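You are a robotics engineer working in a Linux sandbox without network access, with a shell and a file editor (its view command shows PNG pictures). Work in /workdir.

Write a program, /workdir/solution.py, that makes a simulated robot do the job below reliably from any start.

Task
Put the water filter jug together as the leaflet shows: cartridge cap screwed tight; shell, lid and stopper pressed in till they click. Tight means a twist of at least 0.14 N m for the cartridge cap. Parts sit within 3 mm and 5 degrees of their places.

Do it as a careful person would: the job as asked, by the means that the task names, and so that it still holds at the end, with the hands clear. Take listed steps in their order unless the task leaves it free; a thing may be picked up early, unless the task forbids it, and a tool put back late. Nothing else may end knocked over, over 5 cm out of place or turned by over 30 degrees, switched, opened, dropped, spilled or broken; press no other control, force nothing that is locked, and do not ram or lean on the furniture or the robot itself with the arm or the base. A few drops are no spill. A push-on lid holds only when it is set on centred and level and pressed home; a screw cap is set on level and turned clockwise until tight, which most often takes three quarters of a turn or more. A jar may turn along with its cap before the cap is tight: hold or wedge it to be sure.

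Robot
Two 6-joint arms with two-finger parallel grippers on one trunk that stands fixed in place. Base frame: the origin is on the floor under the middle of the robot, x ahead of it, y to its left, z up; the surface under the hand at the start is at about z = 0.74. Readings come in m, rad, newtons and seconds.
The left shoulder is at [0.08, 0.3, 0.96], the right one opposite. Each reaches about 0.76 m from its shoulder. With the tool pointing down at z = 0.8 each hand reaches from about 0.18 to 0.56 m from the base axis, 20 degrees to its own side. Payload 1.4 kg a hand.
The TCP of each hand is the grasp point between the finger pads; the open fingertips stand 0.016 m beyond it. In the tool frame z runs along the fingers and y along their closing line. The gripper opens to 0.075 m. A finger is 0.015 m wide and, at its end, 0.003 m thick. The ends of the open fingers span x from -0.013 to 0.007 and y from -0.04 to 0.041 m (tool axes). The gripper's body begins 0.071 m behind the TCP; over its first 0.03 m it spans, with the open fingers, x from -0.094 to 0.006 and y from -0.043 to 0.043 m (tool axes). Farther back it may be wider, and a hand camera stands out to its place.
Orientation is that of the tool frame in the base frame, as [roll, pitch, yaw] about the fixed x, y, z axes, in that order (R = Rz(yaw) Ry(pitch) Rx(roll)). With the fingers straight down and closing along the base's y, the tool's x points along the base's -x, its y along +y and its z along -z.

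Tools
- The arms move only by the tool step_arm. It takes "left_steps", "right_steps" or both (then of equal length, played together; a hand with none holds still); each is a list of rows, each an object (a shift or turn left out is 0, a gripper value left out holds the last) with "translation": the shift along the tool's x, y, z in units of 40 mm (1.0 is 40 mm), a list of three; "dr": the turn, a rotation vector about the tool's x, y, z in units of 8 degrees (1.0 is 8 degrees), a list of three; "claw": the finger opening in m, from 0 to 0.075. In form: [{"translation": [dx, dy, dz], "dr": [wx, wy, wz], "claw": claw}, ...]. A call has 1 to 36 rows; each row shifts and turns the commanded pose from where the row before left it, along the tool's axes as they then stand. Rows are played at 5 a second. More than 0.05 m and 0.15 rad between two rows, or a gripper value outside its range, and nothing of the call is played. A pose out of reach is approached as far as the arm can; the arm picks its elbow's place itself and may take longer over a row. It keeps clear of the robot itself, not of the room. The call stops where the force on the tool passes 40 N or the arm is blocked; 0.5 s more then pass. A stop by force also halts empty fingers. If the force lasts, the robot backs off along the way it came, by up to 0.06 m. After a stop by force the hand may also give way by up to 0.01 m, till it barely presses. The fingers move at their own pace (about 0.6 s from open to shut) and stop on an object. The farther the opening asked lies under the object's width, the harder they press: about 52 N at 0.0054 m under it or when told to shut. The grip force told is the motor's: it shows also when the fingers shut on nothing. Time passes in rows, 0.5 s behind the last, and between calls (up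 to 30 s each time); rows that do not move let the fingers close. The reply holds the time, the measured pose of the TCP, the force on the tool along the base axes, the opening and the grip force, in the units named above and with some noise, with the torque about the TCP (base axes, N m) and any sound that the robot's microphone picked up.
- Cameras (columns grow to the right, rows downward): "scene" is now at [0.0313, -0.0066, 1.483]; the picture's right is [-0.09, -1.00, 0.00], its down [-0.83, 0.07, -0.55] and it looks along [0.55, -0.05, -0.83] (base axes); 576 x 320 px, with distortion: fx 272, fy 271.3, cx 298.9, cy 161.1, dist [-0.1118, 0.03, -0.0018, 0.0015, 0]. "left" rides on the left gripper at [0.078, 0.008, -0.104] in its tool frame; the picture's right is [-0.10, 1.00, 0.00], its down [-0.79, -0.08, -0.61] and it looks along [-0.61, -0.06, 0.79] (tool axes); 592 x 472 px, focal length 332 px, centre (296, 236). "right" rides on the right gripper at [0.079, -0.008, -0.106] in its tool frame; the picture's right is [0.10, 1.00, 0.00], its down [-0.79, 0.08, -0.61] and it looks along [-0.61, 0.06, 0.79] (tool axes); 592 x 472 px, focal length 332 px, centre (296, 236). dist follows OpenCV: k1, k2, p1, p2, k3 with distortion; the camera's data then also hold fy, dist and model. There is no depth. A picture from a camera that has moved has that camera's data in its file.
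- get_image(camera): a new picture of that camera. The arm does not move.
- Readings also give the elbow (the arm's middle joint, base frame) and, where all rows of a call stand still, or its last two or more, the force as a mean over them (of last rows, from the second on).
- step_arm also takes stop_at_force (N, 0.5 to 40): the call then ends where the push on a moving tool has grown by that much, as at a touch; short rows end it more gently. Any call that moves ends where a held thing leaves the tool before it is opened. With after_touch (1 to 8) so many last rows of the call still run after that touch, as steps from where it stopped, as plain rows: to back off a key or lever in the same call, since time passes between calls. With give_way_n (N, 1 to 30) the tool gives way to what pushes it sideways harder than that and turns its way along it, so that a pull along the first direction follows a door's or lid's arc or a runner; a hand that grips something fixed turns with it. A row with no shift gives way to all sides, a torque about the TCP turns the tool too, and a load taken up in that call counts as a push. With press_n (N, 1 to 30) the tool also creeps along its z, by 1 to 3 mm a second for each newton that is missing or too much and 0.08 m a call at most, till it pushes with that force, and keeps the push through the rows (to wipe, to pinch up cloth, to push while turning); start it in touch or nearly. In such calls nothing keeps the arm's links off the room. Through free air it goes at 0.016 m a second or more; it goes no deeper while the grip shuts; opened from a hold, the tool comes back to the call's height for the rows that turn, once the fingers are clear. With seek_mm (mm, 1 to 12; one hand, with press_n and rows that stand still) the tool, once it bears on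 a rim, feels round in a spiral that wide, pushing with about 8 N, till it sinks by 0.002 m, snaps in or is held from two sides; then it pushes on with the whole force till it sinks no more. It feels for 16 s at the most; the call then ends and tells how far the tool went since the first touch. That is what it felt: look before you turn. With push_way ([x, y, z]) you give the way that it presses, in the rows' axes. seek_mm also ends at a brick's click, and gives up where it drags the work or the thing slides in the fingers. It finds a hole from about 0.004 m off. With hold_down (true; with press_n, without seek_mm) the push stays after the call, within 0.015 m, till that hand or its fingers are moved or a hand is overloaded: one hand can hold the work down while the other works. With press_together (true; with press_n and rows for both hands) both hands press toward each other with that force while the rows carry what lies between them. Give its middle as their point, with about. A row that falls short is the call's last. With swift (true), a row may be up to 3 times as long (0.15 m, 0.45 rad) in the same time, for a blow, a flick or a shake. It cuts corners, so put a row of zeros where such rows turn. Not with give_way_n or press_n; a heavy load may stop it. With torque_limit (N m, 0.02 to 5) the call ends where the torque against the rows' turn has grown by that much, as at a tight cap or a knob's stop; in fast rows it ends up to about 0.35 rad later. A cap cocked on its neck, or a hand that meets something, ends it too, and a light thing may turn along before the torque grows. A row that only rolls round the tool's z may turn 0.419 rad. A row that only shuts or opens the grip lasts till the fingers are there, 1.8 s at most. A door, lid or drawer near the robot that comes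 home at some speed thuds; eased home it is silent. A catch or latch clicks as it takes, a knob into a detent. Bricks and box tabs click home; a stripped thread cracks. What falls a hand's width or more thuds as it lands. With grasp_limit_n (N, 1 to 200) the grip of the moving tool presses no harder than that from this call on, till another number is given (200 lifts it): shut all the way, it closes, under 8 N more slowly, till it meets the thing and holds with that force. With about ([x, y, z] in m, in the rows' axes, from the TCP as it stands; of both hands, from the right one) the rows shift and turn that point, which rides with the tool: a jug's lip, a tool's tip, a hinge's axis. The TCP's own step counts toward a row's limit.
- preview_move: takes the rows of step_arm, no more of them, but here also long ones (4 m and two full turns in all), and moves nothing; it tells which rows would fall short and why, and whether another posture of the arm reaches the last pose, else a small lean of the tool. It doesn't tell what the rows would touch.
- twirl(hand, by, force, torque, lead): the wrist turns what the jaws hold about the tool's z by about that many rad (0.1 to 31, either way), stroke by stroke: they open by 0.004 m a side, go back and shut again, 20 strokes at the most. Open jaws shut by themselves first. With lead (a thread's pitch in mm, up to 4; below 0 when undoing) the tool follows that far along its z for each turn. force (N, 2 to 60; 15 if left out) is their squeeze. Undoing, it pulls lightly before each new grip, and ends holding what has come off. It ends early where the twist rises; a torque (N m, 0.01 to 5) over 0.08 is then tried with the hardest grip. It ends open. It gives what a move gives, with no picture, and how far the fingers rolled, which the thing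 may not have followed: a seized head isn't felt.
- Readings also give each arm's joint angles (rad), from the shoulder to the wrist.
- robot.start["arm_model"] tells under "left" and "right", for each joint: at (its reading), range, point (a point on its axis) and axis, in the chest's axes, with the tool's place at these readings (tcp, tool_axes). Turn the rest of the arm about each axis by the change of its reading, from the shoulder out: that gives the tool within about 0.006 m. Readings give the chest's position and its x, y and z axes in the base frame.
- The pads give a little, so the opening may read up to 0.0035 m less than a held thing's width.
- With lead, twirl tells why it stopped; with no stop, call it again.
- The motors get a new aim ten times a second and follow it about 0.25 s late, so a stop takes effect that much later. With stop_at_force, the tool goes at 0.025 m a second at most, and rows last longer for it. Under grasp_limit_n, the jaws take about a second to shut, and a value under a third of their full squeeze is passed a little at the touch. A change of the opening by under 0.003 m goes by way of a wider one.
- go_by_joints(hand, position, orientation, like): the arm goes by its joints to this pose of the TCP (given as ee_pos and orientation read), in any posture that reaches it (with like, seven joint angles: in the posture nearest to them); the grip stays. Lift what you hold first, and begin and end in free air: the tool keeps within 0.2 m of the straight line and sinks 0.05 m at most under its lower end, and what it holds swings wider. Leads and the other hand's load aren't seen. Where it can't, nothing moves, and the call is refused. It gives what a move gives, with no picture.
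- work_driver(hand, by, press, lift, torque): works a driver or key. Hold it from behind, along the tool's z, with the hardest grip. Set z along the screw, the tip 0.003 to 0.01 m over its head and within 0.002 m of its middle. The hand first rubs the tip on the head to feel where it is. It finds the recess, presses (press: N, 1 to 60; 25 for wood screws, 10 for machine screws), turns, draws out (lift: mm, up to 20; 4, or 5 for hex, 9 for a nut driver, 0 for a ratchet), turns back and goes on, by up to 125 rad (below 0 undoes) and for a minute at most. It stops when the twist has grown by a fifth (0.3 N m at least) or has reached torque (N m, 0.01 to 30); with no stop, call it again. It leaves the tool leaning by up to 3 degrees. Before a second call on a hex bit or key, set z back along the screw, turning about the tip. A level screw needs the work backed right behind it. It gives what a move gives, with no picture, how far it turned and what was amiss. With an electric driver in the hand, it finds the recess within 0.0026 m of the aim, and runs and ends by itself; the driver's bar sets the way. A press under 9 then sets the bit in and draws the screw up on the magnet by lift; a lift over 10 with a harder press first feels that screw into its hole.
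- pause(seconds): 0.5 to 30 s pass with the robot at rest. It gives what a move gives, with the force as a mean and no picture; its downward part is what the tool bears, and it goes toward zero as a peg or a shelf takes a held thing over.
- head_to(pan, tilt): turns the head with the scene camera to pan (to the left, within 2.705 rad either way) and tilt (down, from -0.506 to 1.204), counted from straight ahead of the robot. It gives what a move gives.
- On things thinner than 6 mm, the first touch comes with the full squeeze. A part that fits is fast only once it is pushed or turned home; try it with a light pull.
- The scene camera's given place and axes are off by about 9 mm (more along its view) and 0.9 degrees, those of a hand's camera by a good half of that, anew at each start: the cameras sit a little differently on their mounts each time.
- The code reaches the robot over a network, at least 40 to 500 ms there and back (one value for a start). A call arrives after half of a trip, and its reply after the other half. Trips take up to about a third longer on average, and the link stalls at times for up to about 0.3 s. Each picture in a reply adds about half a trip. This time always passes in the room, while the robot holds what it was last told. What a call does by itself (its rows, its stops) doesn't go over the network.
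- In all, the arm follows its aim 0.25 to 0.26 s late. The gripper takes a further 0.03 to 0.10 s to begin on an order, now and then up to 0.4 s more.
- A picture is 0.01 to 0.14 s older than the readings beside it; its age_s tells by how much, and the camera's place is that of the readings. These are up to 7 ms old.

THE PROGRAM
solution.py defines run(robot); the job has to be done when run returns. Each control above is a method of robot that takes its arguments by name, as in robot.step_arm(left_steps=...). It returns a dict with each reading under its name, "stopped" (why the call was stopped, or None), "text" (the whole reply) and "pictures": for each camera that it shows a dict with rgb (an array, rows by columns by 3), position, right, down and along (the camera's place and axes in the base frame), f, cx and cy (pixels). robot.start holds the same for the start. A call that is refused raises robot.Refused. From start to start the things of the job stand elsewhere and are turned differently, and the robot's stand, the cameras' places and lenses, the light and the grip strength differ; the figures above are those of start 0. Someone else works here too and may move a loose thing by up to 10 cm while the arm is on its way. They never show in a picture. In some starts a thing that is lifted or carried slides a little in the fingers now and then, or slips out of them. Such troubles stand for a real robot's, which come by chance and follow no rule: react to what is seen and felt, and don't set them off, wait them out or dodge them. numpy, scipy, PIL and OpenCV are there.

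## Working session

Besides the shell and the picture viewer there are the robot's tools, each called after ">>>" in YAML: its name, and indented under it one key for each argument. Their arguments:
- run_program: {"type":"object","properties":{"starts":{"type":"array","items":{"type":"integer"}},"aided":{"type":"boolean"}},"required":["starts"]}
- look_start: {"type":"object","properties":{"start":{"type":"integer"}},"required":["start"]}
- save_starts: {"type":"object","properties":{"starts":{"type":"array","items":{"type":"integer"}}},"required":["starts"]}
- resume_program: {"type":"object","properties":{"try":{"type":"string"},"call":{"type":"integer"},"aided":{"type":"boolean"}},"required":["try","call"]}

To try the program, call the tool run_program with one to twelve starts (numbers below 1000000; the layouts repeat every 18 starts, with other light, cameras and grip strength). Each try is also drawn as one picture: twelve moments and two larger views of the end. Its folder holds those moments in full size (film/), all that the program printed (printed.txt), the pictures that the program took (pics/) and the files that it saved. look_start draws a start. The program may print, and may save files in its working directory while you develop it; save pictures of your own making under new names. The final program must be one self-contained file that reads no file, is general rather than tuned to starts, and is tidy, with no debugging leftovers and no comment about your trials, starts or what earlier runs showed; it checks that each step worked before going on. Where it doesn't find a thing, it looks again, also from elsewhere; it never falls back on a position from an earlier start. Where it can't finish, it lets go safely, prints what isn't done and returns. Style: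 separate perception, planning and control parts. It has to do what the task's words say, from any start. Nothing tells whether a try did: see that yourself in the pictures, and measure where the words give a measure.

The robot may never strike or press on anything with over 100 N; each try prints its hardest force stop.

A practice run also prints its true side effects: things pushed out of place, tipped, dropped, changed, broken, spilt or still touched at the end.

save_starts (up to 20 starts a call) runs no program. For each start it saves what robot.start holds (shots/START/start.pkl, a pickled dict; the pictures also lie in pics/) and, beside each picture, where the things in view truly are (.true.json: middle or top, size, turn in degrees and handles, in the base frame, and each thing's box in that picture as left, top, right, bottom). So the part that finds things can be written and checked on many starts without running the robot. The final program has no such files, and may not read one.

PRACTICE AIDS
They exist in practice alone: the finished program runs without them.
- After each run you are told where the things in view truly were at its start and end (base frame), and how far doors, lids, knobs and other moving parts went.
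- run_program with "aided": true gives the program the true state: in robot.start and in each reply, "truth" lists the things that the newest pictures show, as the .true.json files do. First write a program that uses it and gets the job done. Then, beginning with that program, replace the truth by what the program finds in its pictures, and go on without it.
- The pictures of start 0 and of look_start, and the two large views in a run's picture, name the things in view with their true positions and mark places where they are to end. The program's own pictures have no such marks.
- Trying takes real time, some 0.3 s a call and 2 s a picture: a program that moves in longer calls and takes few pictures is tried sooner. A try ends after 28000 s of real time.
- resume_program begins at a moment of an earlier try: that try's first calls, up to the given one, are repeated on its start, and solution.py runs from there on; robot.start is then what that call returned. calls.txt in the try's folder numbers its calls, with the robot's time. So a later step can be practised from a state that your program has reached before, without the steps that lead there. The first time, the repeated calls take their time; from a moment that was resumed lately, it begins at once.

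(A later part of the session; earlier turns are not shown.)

```bash
cd /workdir; sed -n 420,490p src/70_job.py; cat src/50_planning.py
```

```text
    def fit(self, part):
        if part not in self.scene.inserted:
            self.insert(self.fetch(part))
        if part is CAP:
            self.screw()
        self.latch(part)
        if part in CENTRED:
            self.centre_tank(CENTRED[part])
            self.latch(part)

    def free_hands(self):
        """Takes both hands away from the work, and sets down what they hold."""
        for arm in self.arms.values():
            self.withdraw(arm)
        for arm in self.arms.values():
            if arm.held:
                self.put_down(arm, self.planner.laying_aside(arm.hand, arm.held))
            self.park(arm)

    def recover(self):
        """Frees the hands after a step that failed, and finds out what has become of the jug and the next part."""
        self.free_hands()
        part = next((part for part in PARTS if part not in self.done), None)
        on_table = part in self.scene.loose and not on_jug(self.scene.loose[part])
        self.survey()
        if part and not on_table:
            self.examine_jug(part)

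    def persevere(self, step, *arguments):
        for attempt in range(ATTEMPTS):
            try:
                if attempt and self.scene:
                    self.recover()
                return step(*arguments)
            except Trouble:
                if attempt == ATTEMPTS - 1:
                    raise

    def finish(self):
        """Leaves both hands empty and clear. What can't be carried to a free place is let down where it is."""
        for attempt in range(4):
            try:
                for arm in self.arms.values():
                    if arm.held and attempt > 1:
                        arm.lower(arm.pose.shifted((TABLE_Z - arm.pose.p[2]) * UP), arm.held.centre)
                        self.let_go(arm)
                return self.free_hands()
            except Trouble as trouble:
                print(f"The hands are not clear yet ({trouble}).")

    def run(self):
        try:
            self.unfold()
            self.persevere(self.get_bearings)
            for part in PARTS:
                self.persevere(self.fit, part)
                self.done.append(part)
        except Trouble as trouble:
            missing = ", ".join(f"the {part.name}" for part in PARTS if part not in self.done)
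            print(f"Not done: {missing} ({trouble}).")
        if self.scene:
            self.finish()


def run(robot):
    Job(robot).run()
# ======================================================================================
# Planning: grasps, regrasps and paths
# ======================================================================================

PINCH = MM * np.array([-2.0, 0, 8])  # the point between the pads that a part's axis passes through
TIP_CORNERS = MM * np.array([(5.0, 0, 16.5), (-9, 0, 14)])
HEADINGS = np.arange(0, 360, 10) * DEG
REGRASP_COST = 3.0
BLIND_ROOM = 0.025  # the clearance wanted where no picture guides the hand
CRAMPED = 20.0  # the cost of a pose that leaves no room for corrections
CAMERA_IN_TOOL = np.array([0.079, 0, -0.106])


def hand_balls(opening):
    """Balls that cover a hand, in tool axes: x, y, z, radius, and the room wanted around each."""
    half = opening / 2 / MM
    balls = [(x, side * (half + y), z, radius, room) for side in (1, -1) for x, y, z, radius, room in (
        (3, 1.5, 14.5, 2, 4), (-7, 1.5, 12, 2, 4), (2, 3, 0, 3.5, 6), (-16, 3, 0, 3.5, 6), (0, 5, -15, 5.5, 10),
        (-27, 5, -15, 5.5, 10), (-3, 9, -33, 9, 15), (-38, 9, -33, 9, 15), (-7, 13, -57, 13, 20), (-35, 13, -57, 13, 20),
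        (-62, 13, -59, 13, 20))]
    balls += [(x, y, -82, 16, 22) for x in (-80, -44, -9) for y in (-32, 0, 32)]
    balls += [(-44, 0, -120, 34, 25), (-44, 0, -170, 38, 30), (20, 0, -120, 10, 25), (55, 0, -120, 10, 25), (87, 0, -117, 22, 25)]
    return MM * np.array(balls, float)


def load_balls(held):
    """Balls that cover a part in the hand."""
    radius = min(held.shape.height / 2, 0.02)
    e1, e2 = across(held.axis)
    return np.array([(*(held.at(h) + (held.shape.radius - radius) * (np.cos(a) * e1 + np.sin(a) * e2)), 1.15 * radius, 0.02)
                     for h in (radius, held.shape.height - radius) for a in np.arange(8) * np.pi / 4])


def grasp(part, grip, lean, side=1):
    """The part as it lies in the tool frame when the fingers hold it, leaning from its axis."""
    if grip.lengthwise:
        return Body(part, PINCH - [0, grip.height, 0], [0, 1, 0], grip)
    axis = -np.array([np.sin(lean), 0, np.cos(lean)])
    height = grip.height + (0 if grip.any_side else max((PINCH - TIP_CORNERS) @ axis, key=lambda depth: depth * np.cos(lean)))
    return Body(part, PINCH - height * axis + [0, side * grip.wall, 0], axis, grip)


def grasps_of(part):
    return [(hand, grasp(part, grip, lean, side)) for hand in SIDES for grip in part.grips
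            for side in ((1, -1) if grip.wall else (1,)) for lean in grip.leans]


def touch(part, lean):
    """The part as it lies in the tool frame when the fingertips rest on its top."""
    axis = -np.array([np.sin(lean), 0, np.cos(lean)])
    return Body(part, TIP_CORNERS[0] - part.height * axis, axis)


def lean_of(held):
    return float(np.arctan2(-held.axis[0], -held.axis[2]))


def as_planned(held):
    """A held part without the millimetres by which the fingers have missed their grip."""
    return grasp(held.shape, held.grip, lean_of(held), np.sign(held.foot[1]))


def carrying(pose, held, body):
    """The tool pose nearest to a given one at which a held part coincides with a body."""
    R = swing(pose.R @ held.axis, body.axis) @ pose.R
    return Pose(R, body.foot - R @ held.foot)


def all_round(held, body):
    """The tool poses, all round a body's axis, at which a held part coincides with it."""
    R = Rotation.from_rotvec(HEADINGS[:, None] * body.axis).as_matrix() @ swing(held.axis, body.axis)
    return R, body.foot - R @ held.foot


def backing(R):
    """The way along which a hand comes to a part on the table and leaves it."""
    return unit(UP - R[..., 2])


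def headroom(part):
    """The way from where a part is let go in the jug up to where it is clear of everything there."""
    return (max(TANK.height * (part is not TANK), part.mouth) + 0.022 - part.release) * UP


def least_awkward(options):
    cost, *choice = min(options, key=lambda option: option[0], default=[np.inf])
    if not np.isfinite(cost):
        raise Trouble("neither hand can get there")
    return choice


def opening_at(held, body):
    """How wide the fingers open to take a body: less where it lies in the jug."""
    return min(MAX_OPENING, held.grip.width + 0.012) if on_jug(body) else held.grip.opening


class Planner:
    def __init__(self, scene):
        self.scene = scene
        self.failed = []  # hands and poses with which taking a part did not work

    def room(self, hand, joints, opening, held=None, ignore=(), beside=None, blind=False):
        """For each posture: the least clearance of the arm, as a share of the clearance wanted."""
        centres, radius, wanted = self.arm_balls(hand, joints, opening, held)
        distance = self.scene.distance(centres.reshape(-1, 3), ignore).reshape(centres.shape[:2])
        if beside is not None:
            for centre, size in zip(*beside):
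                distance = np.minimum(distance, np.linalg.norm(centres - centre, axis=2) - size)
        return ((distance - radius) / (BLIND_ROOM if blind else wanted)).min(1)

    @staticmethod
    def arm_balls(hand, joints, opening, held=None):
        R, p, places = place_links(hand, joints)
        balls = hand_balls(opening) if held is None else np.vstack([hand_balls(opening), load_balls(held)])
        centres = np.concatenate([p[:, None] + balls[:, :3] @ R.transpose(0, 2, 1), places], axis=1)
        return centres, np.r_[balls[:, 3], [0.048] * 5, [0.036] * 2], np.r_[balls[:, 4], [0.03] * 7]

    def cost(self, hand, R, p, opening, shifts, ignore, blind=False):
        """How awkward tool poses are: infinite if they can't be taken, or not with their shifts."""
        joints, slack = solve_joints(hand, R, p)
        cost = np.full(len(p), np.inf)
        good = np.flatnonzero(slack > 0.03)
        if not len(good):
            return cost
        R, p, slack = R[good], p[good], slack[good]
        room = self.room(hand, joints[good], opening, ignore=ignore, blind=blind)
        sideways = unit(np.cross(UP, p - arm_base(hand)))
        for shift in shifts:
            shifted, more = solve_joints(hand, R, p + np.broadcast_to(shift, (len(cost), 3))[good])
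            slack = np.minimum(slack, more)
            room = np.minimum(room, self.room(hand, shifted, opening, ignore=ignore))
        possible = (slack > 0) & (room > 0)
        for nod in (4 * DEG, -4 * DEG):
            slack = np.minimum(slack, solve_joints(hand, Rotation.from_rotvec(nod * sideways).as_matrix() @ R, p)[1])
        strain = 2 * np.exp(-slack / 0.12) + 6 * np.exp(-2.2 * room.clip(0)) + 0.12 * (joints[good, 4:] ** 2).sum(1)
        cost[good] = np.where(possible, strain + CRAMPED * ((slack < 0.01) | (room < 0.15)), np.inf)
        return cost

    @staticmethod
    def cheapest(cost, R, p):
        best = int(np.argmin(cost))
        return float(cost[best]), Pose(R[best], p[best])

    def on_table(self, hand, held, body):
        """The best pose in which to take a body from the table, or leave it there, with a grasp."""
        alike = [body, turned_over(body)] if body.shape is BLOCK else [body]
        R, p = (np.concatenate(column) for column in zip(*(all_round(as_planned(held), other) for other in alike)))
        cost = self.cost(hand, R, p, opening_at(held, body), [0.045 * backing(R), 0.04 * UP], [body.shape])
        for other, pose in self.failed:
            same = (np.linalg.norm(p - pose.p, axis=1) < 0.04) & ((R * pose.R).sum((1, 2)) > 1 + 2 * np.cos(17 * DEG))
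            cost += 4 * same * (other == hand)
        return self.cheapest(cost + 1.5 * R[:, 2, 1] ** 2, R, p)

    def round_jug(self, hand, held, opening):
        """The cost of each pose, all round, in which a hand holds a part at its place in the jug, and those poses."""
        part, lean = held.shape, lean_of(held)
        R, p = all_round(as_planned(held), self.scene.seated(part, part.release))
        excess = 1.5 * (abs(lean - 10 * DEG) / (part.lean - 10 * DEG)) ** 3 + CRAMPED * (abs(lean) > part.lean + 5 * DEG)
        return self.cost(hand, R, p, opening, [headroom(part)], [part, JUG]) + excess, R, p

    def at_jug(self, hand, held):
        """The best pose in which to let a part go at its place in the jug."""
        if held.grip is not held.shape.grips[0]:
            return np.inf, None
        return self.cheapest(*self.round_jug(hand, held, held.grip.width))

    @staticmethod
    def coming_in(hand, held, pose):
        """How a pose over the jug is displaced at each stage of the way there. The tank would hide the jug
        from the hand's camera, so it comes in from aside and from behind."""
        if held.shape is not TANK:
            return [Pose()]
        aside = 0.14 * np.sign(held.foot[1]) / norm(flat(pose.p - arm_base(hand)))
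        shifts = np.outer((0.06, 0.04, 0.02, 0), unit(flat(pose.R[:, 0])))
        back = next((shift for shift in shifts if slack_at(hand, pose.shifted(shift)) > 0.05), shifts[-1])
        return [Pose(p=share * back).turned(rot_z(share * aside), arm_base(hand)) for share in (1, 0.6, 0)]

    def turning(self, part):
        """How best to turn a fitted part clockwise: the hand, the grasp, the first pose and the angle of a stroke."""
        options = []
        for hand in SIDES:
            for held in (grasp(part, part.grips[0], lean) for lean in np.arange(0, 41, 5) * DEG):
                cost, R, p = self.round_jug(hand, held, held.grip.width + 0.012)
                for steps in (2, 4, 6, 8):
                    worst = np.max([np.roll(cost, k) for k in range(steps + 2)], axis=0)
                    total, pose = self.cheapest(worst + 12 / steps, R, p)
                    options.append((total, hand, held, pose, steps * HEADINGS[1]))
        return least_awkward(options)

    def pressing(self, part, force):
        """How best to push on a fitted part: the hand, the part as it then lies under the fingers, and the pose."""
        options, body = [], self.scene.seated(part)
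        for hand in SIDES:
            for lean in np.arange(10, 46, 5) * DEG:
                R, p = all_round(touch(part, lean), body)
                cost, pose = self.cheapest(self.cost(hand, R, p, part.press, [0.06 * UP], [part, JUG]), R, p)
                if np.isfinite(cost):
                    slack = slack_at(hand, pushing_aim(hand, pose, -force * UP, body.top))
                    options.append((cost + 3 * np.exp(-slack / 0.15) + 2 * lean, hand, touch(part, lean), pose))
        return least_awkward(options)

    def laying_aside(self, hand, held):
        """Where to set a held part down: upright if that can be done, or else in any way."""
        for tilt in (*held.shape.rests, *np.arange(20, 180, 20) * DEG):
            options = [(self.on_table(hand, held, place)[0], place) for place in self.resting_places(held.shape, tilt)]
            if any(np.isfinite(cost) for cost, _ in options):
                break
        return least_awkward(options)[0]

    def resting_places(self, part, tilt):
        """Free places on the board and the table where a part could be set down at a tilt."""
        bodies = []
        for spot in self.scene.free_spots(part, 0.05 if tilt == 0 else 0.08):
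            for azimuth in np.arange(0, 360, 30) * DEG if 0 < tilt < 3 else [0]:
                bodies.append(self.scene.lying(part, spot, tilted(tilt, azimuth)))
        return bodies

    def picking(self, body):
        """How best to take a part from the table: the hand, the grasp and the pose. If it can't go straight into
        the jug with ease, also places where it may be set down for a new grasp, each with the cost of going on."""
        part, grasps = body.shape, grasps_of(body.shape)
        outlay, poses = zip(*(self.on_table(hand, held, body) for hand, held in grasps))
        onward = np.array([self.at_jug(hand, held)[0] for hand, held in grasps])
        places, leaving, taking, upright, from_there = [], [], [], [], []
        for effort, tilt in enumerate(sorted([*part.rests, *part.rights]), 1):
            if (outlay + onward).min() < min(effort * (REGRASP_COST + 2), CRAMPED):
                break
            for place in self.resting_places(part, tilt):
                costs = np.array([self.on_table(hand, held, place)[0] for hand, held in grasps])
                places.append(place)
                leaving.append(costs)
                if tilt == 0:
                    upright.append((place.centre, costs))
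                elif tilt in part.rights:
                    costs = min(upright, key=lambda spot: norm(spot[0] - place.centre))[1] + 1 + 3 * tilt
                taking.append(costs)
            for _ in range(4 if places else 0):
                from_there = REGRASP_COST + (taking + onward).min(1)
                onward = np.minimum(onward, (leaving + from_there[:, None]).min(0))
        (hand, held), pose = least_awkward(list(zip(outlay + onward, grasps, poses)))
        return hand, held, pose, list(zip(from_there, places))

    def next_stop(self, hand, held, stops):
        """Where a held part is best set down for a new grasp; None if it is to go straight into the jug."""
        return least_awkward([(self.at_jug(hand, held)[0], None)]
                             + [(self.on_table(hand, held, place)[0] + cost, place) for cost, place in stops])[0]

    def viewpoint(self, body, hands=SIDES, avoid=(), lean=0.0, distance=0.19, facings=()):
        """A hand and a pose from which its camera sees a body well, from another side than the poses to avoid
        and, if bearings to face are given, along one of these."""
        options, target = [], body.centre
        for hand in hands:
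            yaws, leans, farther = (a.ravel() for a in np.meshgrid(
                bearing(target - arm_base(hand)) + np.arange(-90, 91, 10) * DEG, np.arange(-10, 41, 10) * DEG, (0, 0.04, 0.09)))
            R = np.array([tool_axes(a, b) for a, b in zip(yaws, leans)])
            camera = target - R @ unit([-0.45, 0, 0.9]) * (distance + body.shape.height / 2 + farther)[:, None]
            p = camera - R @ CAMERA_IN_TOOL
            cost = 2 * self.cost(hand, R, p, MAX_OPENING, [], [], blind=True) + 5 * (leans - lean) ** 2 + 12 * farther
            line = target + np.linspace(0.1, 0.9, 9)[:, None, None] * (camera - target)
            gap = self.scene.distance(line.reshape(-1, 3), [body.shape], ground=False).reshape(9, -1).min(0)
            cost += 2 * np.exp(-gap.clip(-0.01) / 0.012)
            cost += np.min([25 * np.abs(wrap(yaws - facing)) for facing in facings] or [0], axis=0)
            for pose in avoid:
                cost += 4 * np.exp(-np.linalg.norm(camera - pose.apply(CAMERA_IN_TOOL), axis=1) / 0.06)
            least, pose = self.cheapest(cost, R, p)
            options.append((least, hand, pose))
        return least_awkward(options)

    def path(self, hand, start, goal, opening, held, beside):
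        """Postures through which an arm gets from one pose to another, clear of everything; None if there are none."""
        ends = np.array([joints_at(hand, start), joints_at(hand, goal)])
        ignore = [held.shape] if held else []
        room_at_ends = self.room(hand, ends, opening, held, ignore, beside, blind=True)

        def shortfall(route):
            joints = np.vstack([np.linspace(a, b, 2 + int(np.abs(b - a).max() / 0.035)) for a, b in zip(route, route[1:])])
            away = np.abs(joints[:, None] - ends).max(2)
            wanted = np.minimum(1.2, (room_at_ends - 0.15 + 2.5 * away).min(1))
            room = self.room(hand, joints, opening, held, ignore, beside, blind=True)
            return (wanted - room).max()

        def raised(pose, z, pull):
            outward = flat(pose.p - arm_base(hand))
            p = pose.p - unit(outward) * min(pull, max(0.0, norm(outward) - 0.25)) + max(0.0, z - pose.p[2]) * UP
            trials = [Pose(rot(np.cross(unit(outward), UP) * nod) @ pose.R, p) for nod in np.arange(0, 70, 5) * DEG]
            return next((joints_at(hand, t) for t in trials if slack_at(hand, t) > 0.08), joints_at(hand, pose))

        levels = [(z, pull) for z in (0.86, 0.93, 1.0, 1.06, 1.12) for pull in (0, 0.1, 0.3)]
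        firsts = [ends[0]] + [raised(start, *level) for level in levels]
        lasts = [ends[1]] + [raised(goal, *level) for level in levels]
        routes = [np.array([ends[0], a, b, ends[1]]) for a in np.unique(firsts, axis=0) for b in np.unique(lasts, axis=0)]
        routes.sort(key=lambda route: np.linalg.norm(np.diff(route, axis=0), axis=1).sum())
        best, least = None, 0.6
        for route in routes:
            lack = shortfall(route)
            if lack <= 0:
                return route
            if lack < least:
                best, least = route, lack
        return best
```

```bash
cd /workdir; cat src/00_geometry.py src/10_parts.py
```

```text
import cv2
import numpy as np
from scipy.spatial.transform import Rotation


class Trouble(Exception):
    """A step did not work."""


# ======================================================================================
# Geometry
# ======================================================================================

UP = np.array([0.0, 0.0, 1.0])
DEG = np.pi / 180
MM = 0.001


def unit(v):
    v = np.asarray(v, float)
    return v / np.maximum(np.linalg.norm(v, axis=-1, keepdims=True), 1e-12)


def norm(v):
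    return float(np.linalg.norm(v))


def flat(v):
    """The horizontal part of a vector."""
    return np.array([v[0], v[1], 0.0])


def heading(angle):
    return np.array([np.cos(angle), np.sin(angle), 0.0])


def tilted(tilt, azimuth):
    return np.sin(tilt) * heading(azimuth) + np.cos(tilt) * UP


def directions(spacing):
    """Directions all over the sphere, about an angle apart."""
    return [tilted(tilt, azimuth) for tilt in np.linspace(0, np.pi, 1 + round(np.pi / spacing))
            for azimuth in np.linspace(0, 2 * np.pi, max(1, round(2 * np.pi * np.sin(tilt) / spacing)), endpoint=False)]


def bearing(v):
    return float(np.arctan2(v[1], v[0]))


def wrap(angle):
    return (angle + np.pi) % (2 * np.pi) - np.pi


def angle_between(a, b):
    return float(np.arccos(np.clip(unit(a) @ unit(b), -1, 1)))


def rot(vector):
    return cv2.Rodrigues(np.array(vector, float))[0]


def rotvec(matrix):
    return Rotation.from_matrix(matrix).as_rotvec()


def rot_x(a):
    return rot([a, 0, 0])


def rot_y(a):
    return rot([0, a, 0])


def rot_z(a):
    return rot([0, 0, a])


def swing(a, b):
    """The shortest rotation that takes direction a to direction b."""
    axis = np.cross(a, b)
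    if norm(axis) < 1e-9:
        axis = across(a)[0]
    return rot(unit(axis) * angle_between(a, b))


def across(axis, toward=(1.0, 0.13, 0.07)):
    """Two unit vectors square to an axis, the first as near to `toward` as can be."""
    first = unit(np.asarray(toward) - axis * (axis @ toward) + 1e-9)
    return first, np.cross(axis, first)


def box_distance(points, middle, size):
    beyond = np.abs(points - np.asarray(middle)) - np.asarray(size) / 2
    return np.linalg.norm(beyond.clip(0), axis=-1) + beyond.max(-1).clip(None, 0)


class Pose:
    """A rigid frame: rotation R and origin p."""

    def __init__(self, R=np.eye(3), p=(0, 0, 0)):
        self.R, self.p = np.array(R, float), np.array(p, float)

    def __matmul__(self, other):
        return Pose(self.R @ other.R, self.R @ other.p + self.p)

    def apply(self, points):
        return np.asarray(points) @ self.R.T + self.p

    def inverse(self):
        return Pose(self.R.T, -self.R.T @ self.p)

    def shifted(self, by):
        return Pose(self.R, self.p + by)

    def turned(self, R, about):
        return Pose(R @ self.R, about + R @ (self.p - about))

    def toward(self, other, share):
        turn = rot(rotvec(other.R @ self.R.T) * share)
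        return Pose(turn @ self.R, self.p + share * (other.p - self.p))

    def gap(self, other):
        """Distance and angle to another frame."""
        return norm(other.p - self.p), norm(rotvec(self.R.T @ other.R))


# ======================================================================================
# The parts
# ======================================================================================

class Shape:
    """A body of revolution. The profile lists (radius, height) in mm: out along the underside,
    up the outer wall and back in over the top. A third entry of 0 marks a corner that shows no line."""

    def __init__(self, name, colour, profile):
        self.name, self.colour = name, colour
        self.corners = np.array([c[:2] for c in profile], float) * MM
        self.sharp = np.array([c[0] > 0 and c[2:] != (0,) for c in profile])
        self.ends = np.roll(self.corners, -1, axis=0)
        self.normals = unit((self.ends - self.corners)[:, ::-1] * [1, -1])
        self.radius, self.height = self.corners.max(axis=0)


class Body:
    """A shape at a place: the middle of its underside and the direction of its axis. A held one also has a grip."""

    def __init__(self, shape, foot, axis=UP, grip=None):
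        self.shape, self.foot, self.axis, self.grip = shape, np.array(foot, float), unit(axis), grip

    def at(self, height):
        return self.foot + height * self.axis

    @property
    def centre(self):
        return self.at(self.shape.height / 2)

    @property
    def top(self):
        return self.at(self.shape.height)

    @property
    def tilt(self):
        return angle_between(self.axis, UP)

    def moved(self, pose):
        return Body(self.shape, pose.apply(self.foot), pose.R @ self.axis, self.grip)

    def shifted(self, by):
        return self.moved(Pose(p=by))

    def distance(self, points):
        """How far points are from the body; below zero inside it. Far points get a quick lower bound."""
        local = points - self.foot
        z = local @ self.axis
        r = np.sqrt(np.maximum(np.einsum("ij,ij->i", local, local) - z * z, 0))
        half = self.shape.height / 2
        distance = np.hypot((r - self.shape.radius).clip(0), (np.abs(z - half) - half).clip(0))
        near = distance < 0.025
        if near.any():
            side = self.shape.ends - self.shape.corners
            offset = np.c_[r[near], z[near]][:, None] - self.shape.corners
            share = ((offset * side).sum(2) / (side ** 2).sum(1)).clip(0, 1)
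            gaps = np.linalg.norm(offset - share[..., None] * side, axis=2)
            spans = (offset[..., 1] > 0) != (offset[..., 1] > side[:, 1])
            beyond = (offset[..., 1] * side[:, 0] - offset[..., 0] * side[:, 1]) * side[:, 1] > 0
            distance[near] = gaps.min(1) * (1 - 2 * ((spans & beyond).sum(1) % 2))
        return distance

    def extent(self):
        """The heights of the body's lowest and highest points."""
        r, z = self.shape.corners.T
        middle, spread = self.foot[2] + z * self.axis[2], r * np.sin(self.tilt)
        return (middle - spread).min(), (middle + spread).max()

    def rims(self):
        """Points all round each corner of the profile."""
        e1, e2 = across(self.axis)
        phi = np.linspace(0, 2 * np.pi, 24, endpoint=False)[:, None, None]
        r, z = self.shape.corners.T[:, :, None]
        return (self.foot + z * self.axis + r * (np.cos(phi) * e1 + np.sin(phi) * e2)).reshape(-1, 3)

    def crossings(self, eye, rays):
        """Where rays from the eye cross each face, twice at most: multiples of the rays, infinite where they don't."""
        start = eye - self.foot
        z0, dz = start @ self.axis, (rays @ self.axis)[:, None]
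        side0, side = start - z0 * self.axis, rays - dz * self.axis
        a, b, c = (side ** 2).sum(1)[:, None], (side @ side0)[:, None], side0 @ side0
        (r1, h1), (r2, h2) = self.shape.corners.T, self.shape.ends.T
        level = np.abs(h2 - h1) < 1e-6
        slope = (r2 - r1) / np.where(level, 1, h2 - h1)
        r0, dr = r1 + slope * (z0 - h1), slope * dz
        qa, qb, qc = a - dr * dr, b - r0 * dr, c - r0 * r0
        with np.errstate(all="ignore"):
            t = (-qb + np.sqrt(qb * qb - qa * qc) * [[[-1]], [[1]]]) / qa
            h = z0 + t * dz
            hits = np.where(~level & (t > 0) & ((h - h1) * (h - h2) <= 0), t, np.inf)
            t = (h1 - z0) / dz
            r = np.sqrt(a * t * t + 2 * b * t + c)
            hits[0] = np.where(level & (t > 0) & ((r - r1) * (r - r2) <= 0), t, hits[0])
        return hits

    def cast(self, eye, rays):
        """Where rays from the eye first meet the body: multiples of each ray, and the normals there."""
        hits = self.crossings(eye, rays).min(0)
        t, normal = hits.min(1), self.shape.normals[hits.argmin(1)]
        local = eye + np.where(np.isfinite(t), t, 0)[:, None] * rays - self.foot
        return t, normal[:, :1] * unit(local - np.outer(local @ self.axis, self.axis)) + normal[:, 1:] * self.axis

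    def lines(self, eye, spacing):
        """Points along the rims and the flanks seen from the eye, with tangents and outward directions."""
        shape = self.shape
        e1, e2 = across(self.axis, eye - self.foot)
        eye_r, eye_z = (eye - self.foot) @ e1, (eye - self.foot) @ self.axis
        rows = []
        for i, ((r, z), (r2, z2), (nr, nz)) in enumerate(zip(shape.corners, shape.ends, shape.normals)):
            if shape.sharp[i]:
                phi = np.linspace(-np.pi, np.pi, max(10, int(2 * np.pi * r / spacing)), endpoint=False)
                out = unit(shape.normals[i] + shape.normals[i - 1])
                rows.append(np.c_[phi, np.tile([r, z, *out, 0], (len(phi), 1))])
            count = int(np.hypot(r2 - r, z2 - z) / spacing + 0.3)
            cosine = (nr * r - nz * (eye_z - z)) / (nr * eye_r) if nr > 0.5 else 1
            if count and abs(cosine) < 1:
                s = (np.arange(count) + 0.5) / count
                for phi in (np.arccos(cosine), -np.arccos(cosine)):
                    rows.append(np.c_[np.full(count, phi), r + s * (r2 - r), z + s * (z2 - z),
                                      np.tile([nr, nz, 1], (count, 1))])
        phi, r, z, nr, nz, flank = np.vstack(rows).T[:, :, None]
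        radial = np.cos(phi) * e1 + np.sin(phi) * e2
        tangent = np.where(flank > 0, nr * self.axis - nz * radial, np.cos(phi) * e2 - np.sin(phi) * e1)
        return self.foot + r * radial + z * self.axis, tangent, nr * radial + nz * self.axis


def centred(shape, centre, axis):
    return Body(shape, centre - unit(axis) * shape.height / 2, axis)


def turned_over(body):
    return Body(body.shape, body.top, -body.axis)


def rod(name, colour, start, end, radius):
    length = norm(end - start) / MM
    return Body(Shape(name, colour, [(0, 0), (radius / MM, 0, 0), (radius / MM, length, 0), (0, length)]), start, end - start)


class Jug(Body):
    """The jug, with the direction in which its handle points. The spout is opposite."""

    HANDLE = MM * np.array([[(66, 31), (91, 41)], [(100.5, 52), (104.5, 132)], [(93, 146), (68, 147)]])
    # The angles from the handle's direction at which a sight finds both flanks free of the handle and the spout.
    CLEAR_SIGHTS = DEG * np.array([-135, -120, -28, -14, 0, 14, 28, 120, 135, 180])

    def __init__(self, foot, axis, handle):
        super().__init__(JUG, foot, axis)
        self.handle = across(self.axis, handle)[0]

    def moved(self, pose):
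        return Jug(pose.apply(self.foot), pose.R @ self.axis, pose.R @ self.handle)

    def pieces(self):
        """The jug itself and the three bars of its handle."""
        ends = self.foot + self.HANDLE @ np.array([self.handle, self.axis])
        return [self] + [rod("handle", "blue", start, end, 7.7 * MM) for start, end in ends]

    def distance(self, points):
        local = (points - self.foot) @ np.c_[(*across(self.axis, self.handle), self.axis)]
        return np.min([super().distance(points), box_distance(local, (0.087, 0, 0.089), (0.05, 0.016, 0.132)),
                       box_distance(local, (-0.069, 0, 0.11), (0.016, 0.024, 0.12))], axis=0)

    def lines(self, eye, spacing):
        lines = super().lines(eye, spacing)
        round_there = (lines[0] - self.foot) @ self.handle > -0.05
        return [column[round_there] for column in lines]


class Grip:
    """A way to pinch a part, in mm and degrees.

    width: the thickness between the pads.
    height: the height on the part to which the fingertips reach.
    leans: the angles that the fingers may make with the part's axis. Without them, the middle of the pads
        is at that height, and the fingers may come from any side.
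    wall: the radius of the wall, if only that is pinched.
    lengthwise: whether the pads are on the part's two ends instead."""

    def __init__(self, width, height, leans=None, wall=0, lengthwise=False):
        self.width, self.height, self.wall, self.lengthwise = width * MM, height * MM, wall * MM, lengthwise
        self.any_side = leans is None
        self.leans = np.array(leans or range(-180, 180, 15)) * DEG
        self.opening = min(MAX_OPENING, self.width + 0.03)


class Part(Shape):
    """A shape that is to be fitted, with what it takes to handle it, in mm and degrees.

    seat, mouth, release: heights over the fitted tank's underside of the part's own underside when it
        is home, of the rim that it has to pass, and of its underside when the fingers let go.
    grips: first the one with which it is fitted, then those with which it can be moved or turned over.
    lean: the most that the fingers may lean from the axis inside the tank.
    rests, rights: the tilts at which it can lie on a table, and some from which it rights itself.
    press: the finger opening with which it is pressed till it, or what is under it, clicks."""

    def __init__(self, name, colour, profile, seat, mouth, release, grips, lean, rests, rights, press=None):
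        super().__init__(name, colour, profile)
        self.seat, self.mouth, self.release = seat * MM, mouth * MM, release * MM
        self.grips, self.lean = grips, lean * DEG
        self.rests, self.rights = np.array(rests) * DEG, np.array(rights) * DEG
        self.press = None if press is None else press * MM


MAX_OPENING = 0.075
FROM_ABOVE = (-50, -45, -40, -30, -15, 0, 10, 15, 20, 25, 30, 35, 40, 45, 50, 55)
OVER_A_DISC = (*FROM_ABOVE, 60, 70)
OVER_AN_END = (-70, -60, *OVER_A_DISC)
FROM_BELOW = (125, 135, 145, 160, 180, 200, 215, 225, 235)

JUG = Shape("jug", "glass", [(0, 0), (52, 0, 0), (61.1, 3.7), (64.5, 170), (61.8, 170), (58.4, 5.5, 0), (0, 5.5)])
TANK = Part("tank", "white",
            [(26.3, 2.2, 0), (50, 0, 0), (55.1, 4.2), (58.3, 50), (67, 50), (67, 53), (57.5, 53), (58, 72), (55.3, 72),
             (52.6, 4.5, 0), (26.3, 3)],
            seat=0, mouth=50, release=0, grips=(Grip(3, 58.5, FROM_ABOVE, wall=56.5), Grip(29.5, 14, FROM_BELOW, wall=41)),
            lean=45, rests=(0, 75, 180), rights=(30,))
SHELL = Part("cartridge shell", "blue",
             [(0, 0), (24.2, 0.6), (25.4, 3, 0), (25.3, 37.8), (31, 37.8), (31, 41.8), (25.3, 41.8), (25.4, 75), (22.6, 75),
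              (22.6, 3, 0), (0, 3)],
             seat=-34.3, mouth=3, release=-24, grips=(Grip(50.6, 57, OVER_AN_END), Grip(62, 39.8)),
             lean=38, rests=(0, 81, 180), rights=(12,), press=44)
BLOCK = Part("carbon block", "black",
             [(0, 0), (21, 0.8), (21.1, 2, 0), (21.1, 60, 0), (21, 61.1), (0, 62)],
             seat=-30.3, mouth=41, release=-1, grips=(Grip(42, 44, OVER_AN_END), Grip(42, 31), Grip(62, 31, [0], lengthwise=True)),
             lean=45, rests=(0, 90), rights=(12,))
SCREEN = Part("screen", "white",
              [(0, 0), (20.8, 0, 0), (21.3, 0.4), (21.3, 2.5), (5.8, 2.5), (5.8, 17.9, 0), (5.4, 18.9), (0, 19)],
              seat=32, mouth=41, release=32.5, grips=(Grip(11.4, 7, OVER_A_DISC), Grip(42.6, 1.2)),
              lean=45, rests=(0, 134), rights=(25, 55))
CAP = Part("cartridge cap", "white",
           [(0, 23, 0), (26.7, 23, 0), (26.7, 0), (30.05, 0), (30.15, 23.7, 0), (29.5, 25), (0, 26.7)],
           seat=30.5, mouth=41, release=35, grips=(Grip(59, 10.5, OVER_AN_END), Grip(59, 13)),
           lean=36, rests=(0, 90, 180), rights=(30,), press=20)
LID = Part("lid", "blue",
           [(18.4, 10.9), (52.2, 7.9, 0), (52.2, 0), (54.4, 0), (54.4, 8.9), (60, 8.9), (60, 11.8), (42, 13.4, 0), (22.4, 14.5),
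            (22.4, 28), (18.4, 28)],
           seat=64.7, mouth=72, release=65, grips=(Grip(43.8, 17, OVER_A_DISC), Grip(2.5, 6, FROM_BELOW, wall=53.3)),
           lean=45, rests=(0, 180), rights=(25, 72), press=36)
STOPPER = Part("stopper", "white",
               [(0, 0), (16.5, 0), (16.5, 9.8), (22, 9.8), (21.8, 12.3), (8.8, 12.7), (8.8, 27, 0), (8.3, 28.6), (0, 28.6)],
               seat=83.4, mouth=92.7, release=84, grips=(Grip(17.6, 15.5, OVER_A_DISC), Grip(44, 11)),
               lean=45, rests=(0, 61, 129), rights=(20, 42), press=0)
PARTS = (TANK, SHELL, BLOCK, SCREEN, CAP, LID, STOPPER)  # in the leaflet's order
CLICKING = (SHELL, LID, STOPPER)
TANK_OVER_JUG = 0.120

TABLE_Z = 0.74
BOARD_SIZE = np.array([0.22, 0.66, 0.016])
BOARD_Z = TABLE_Z + BOARD_SIZE[2]
```

```bash
cd /workdir/tmp; cat d14.py; for r in 017 018 019; do python d14.py $r; done; cat ed.py; cat ../build.py
```

```text
import glob,re,sys,numpy as np,collections
np.set_printoptions(precision=1,suppress=True)
N=collections.defaultdict(list);B=collections.defaultdict(list)
for d in sorted(f for k in sys.argv[1:] for f in glob.glob(f'/workdir/runs/{k}*')):
    part=None;n=None;est=None
    for l in open(d+'/log.txt'):
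        if '] fit ' in l: part=l.split('] fit ')[1].strip()
        if '] enter' in l: n=0;hand=l.split()[3]
        elif n is not None and 'FIX' in l and 'held foot' in l: n+=1;est=np.array(re.search(r'held foot \[(.*?)\]',l).group(1).split(),float)
        elif n is not None and 'TRUTH' in l and part!='tank':
            p={k:np.array(v.split(),float) for k,v in re.findall(r'(\w+) \[([^]]*)\]',l)};k=part.split()[-1]
            if k in p and 'tank' in p and abs(p[k][2]-est[2])<6:
                a=p['jug']-[60,300 if hand=='left' else -300];a/=np.linalg.norm(a);e=p[k]-p['tank']-est
                B[part].append((e[:2]@a,e[:2]@[-a[1],a[0]],e[2]))
        elif n is not None and ('check_seat' in l or 'TROUBLE' in l): N[part].append(n);n=None
for p in N: print(p,N[p],np.mean(B[p] or [0],0),np.std(B[p] or [0],0))
tank [1, 1, 1, 1, 8, 1, 1, 1, 1] 0.0 0.0
cartridge shell [1, 1, 1, 1, 1, 1, 1, 1] [-0.1  0.2  0.2] [0.5 0.4 0.5]
carbon block [1, 1, 1, 1, 1, 1, 1, 1] [0.6 0.2 0.2] [0.3 0.5 0.5]
screen [1, 1, 1, 1, 1, 2, 1, 1] [ 0.3 -0.1 -0.2] [0.4 0.5 0.5]
cartridge cap [2, 2, 3, 1, 2, 1, 1, 3] [-0.4  0.1 -0.8] [0.6 0.6 0.3]
lid [1, 1, 1, 1, 1, 1, 1, 1] [-0.   0.3  1.1] [0.4 0.5 0.3]
stopper [1, 1, 1, 1, 1, 1, 1, 1] [ 0.4  0.3 -1.6] [0.5 0.7 0.5]
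tank [3, 1, 1, 1, 1, 1, 1, 1, 1, 5, 1, 1, 1, 1] 0.0 0.0
cartridge shell [1, 1, 1, 1, 1, 1, 1, 1, 1, 1, 1, 1] [-0.2 -0.1  0.5] [0.6 0.6 0.6]
carbon block [1, 1, 1, 1, 2, 1, 1, 1, 1, 1, 1, 1] [ 1.   0.2 -0.2] [2.7 0.8 1.1]
screen [1, 1, 1, 1, 1, 1, 1, 1, 1, 1, 1, 1] [-0.1 -0.3  0.3] [0.4 0.5 0.5]
cartridge cap [1, 4, 1, 1, 1, 2, 1, 1, 6, 1, 1, 8, 1] [-1.3  0.  -0.6] [0.8 0.6 0.5]
lid [1, 1, 1, 1, 1, 1, 1, 1, 1, 1, 1, 1] [-0.4 -0.2  1.3] [0.8 0.6 0.7]
stopper [1, 1, 1, 1, 1, 1, 1, 1, 1, 1, 1, 1] [ 0.4 -0.4 -1.6] [0.8 0.4 0.7]
import glob,os
def _f(f):
    if f.startswith('/'): return f
    return '/workdir/'+f if os.path.isfile('/workdir/'+f) else glob.glob(f'/workdir/src/*{f}*')[0]
def sub(f,a,b,n=1):
    f=_f(f);s=open(f).read(); assert a in s,(f,a); open(f,'w').write(s.replace(a,b) if n==0 else s.replace(a,b,n))
def between(f,a,b,new):
    """replaces from the start of a up to (not including) b; b=None: to the end"""
    f=_f(f);s=open(f).read();i=s.index(a);j=len(s) if b is None else s.index(b,i+1);open(f,'w').write(s[:i]+new+s[j:])
"""build.py [dev files...]: concatenates src/*.py and the given dev hooks into solution.py"""
import glob,sys
src=''.join(open(f).read() for f in sorted(glob.glob('/workdir/src/*.py'))).rstrip()+'\n'
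open('/workdir/tmp/sol.py','w').write(src)
if sys.argv[1:]!=['-']:
    open('/workdir/solution.py','w').write(src+''.join('\n\n'+open(f'/workdir/dev/{n}.py').read() for n in sys.argv[1:]))Traceback (most recent call last):
  File "/workdir/tmp/d14.py", line 6, in <module>
    for l in open(d+'/log.txt'):
             ~~~~^^^^^^^^^^^^^^
FileNotFoundError: [Errno 2] No such file or directory: '/workdir/runs/017_start0/log.txt'
```

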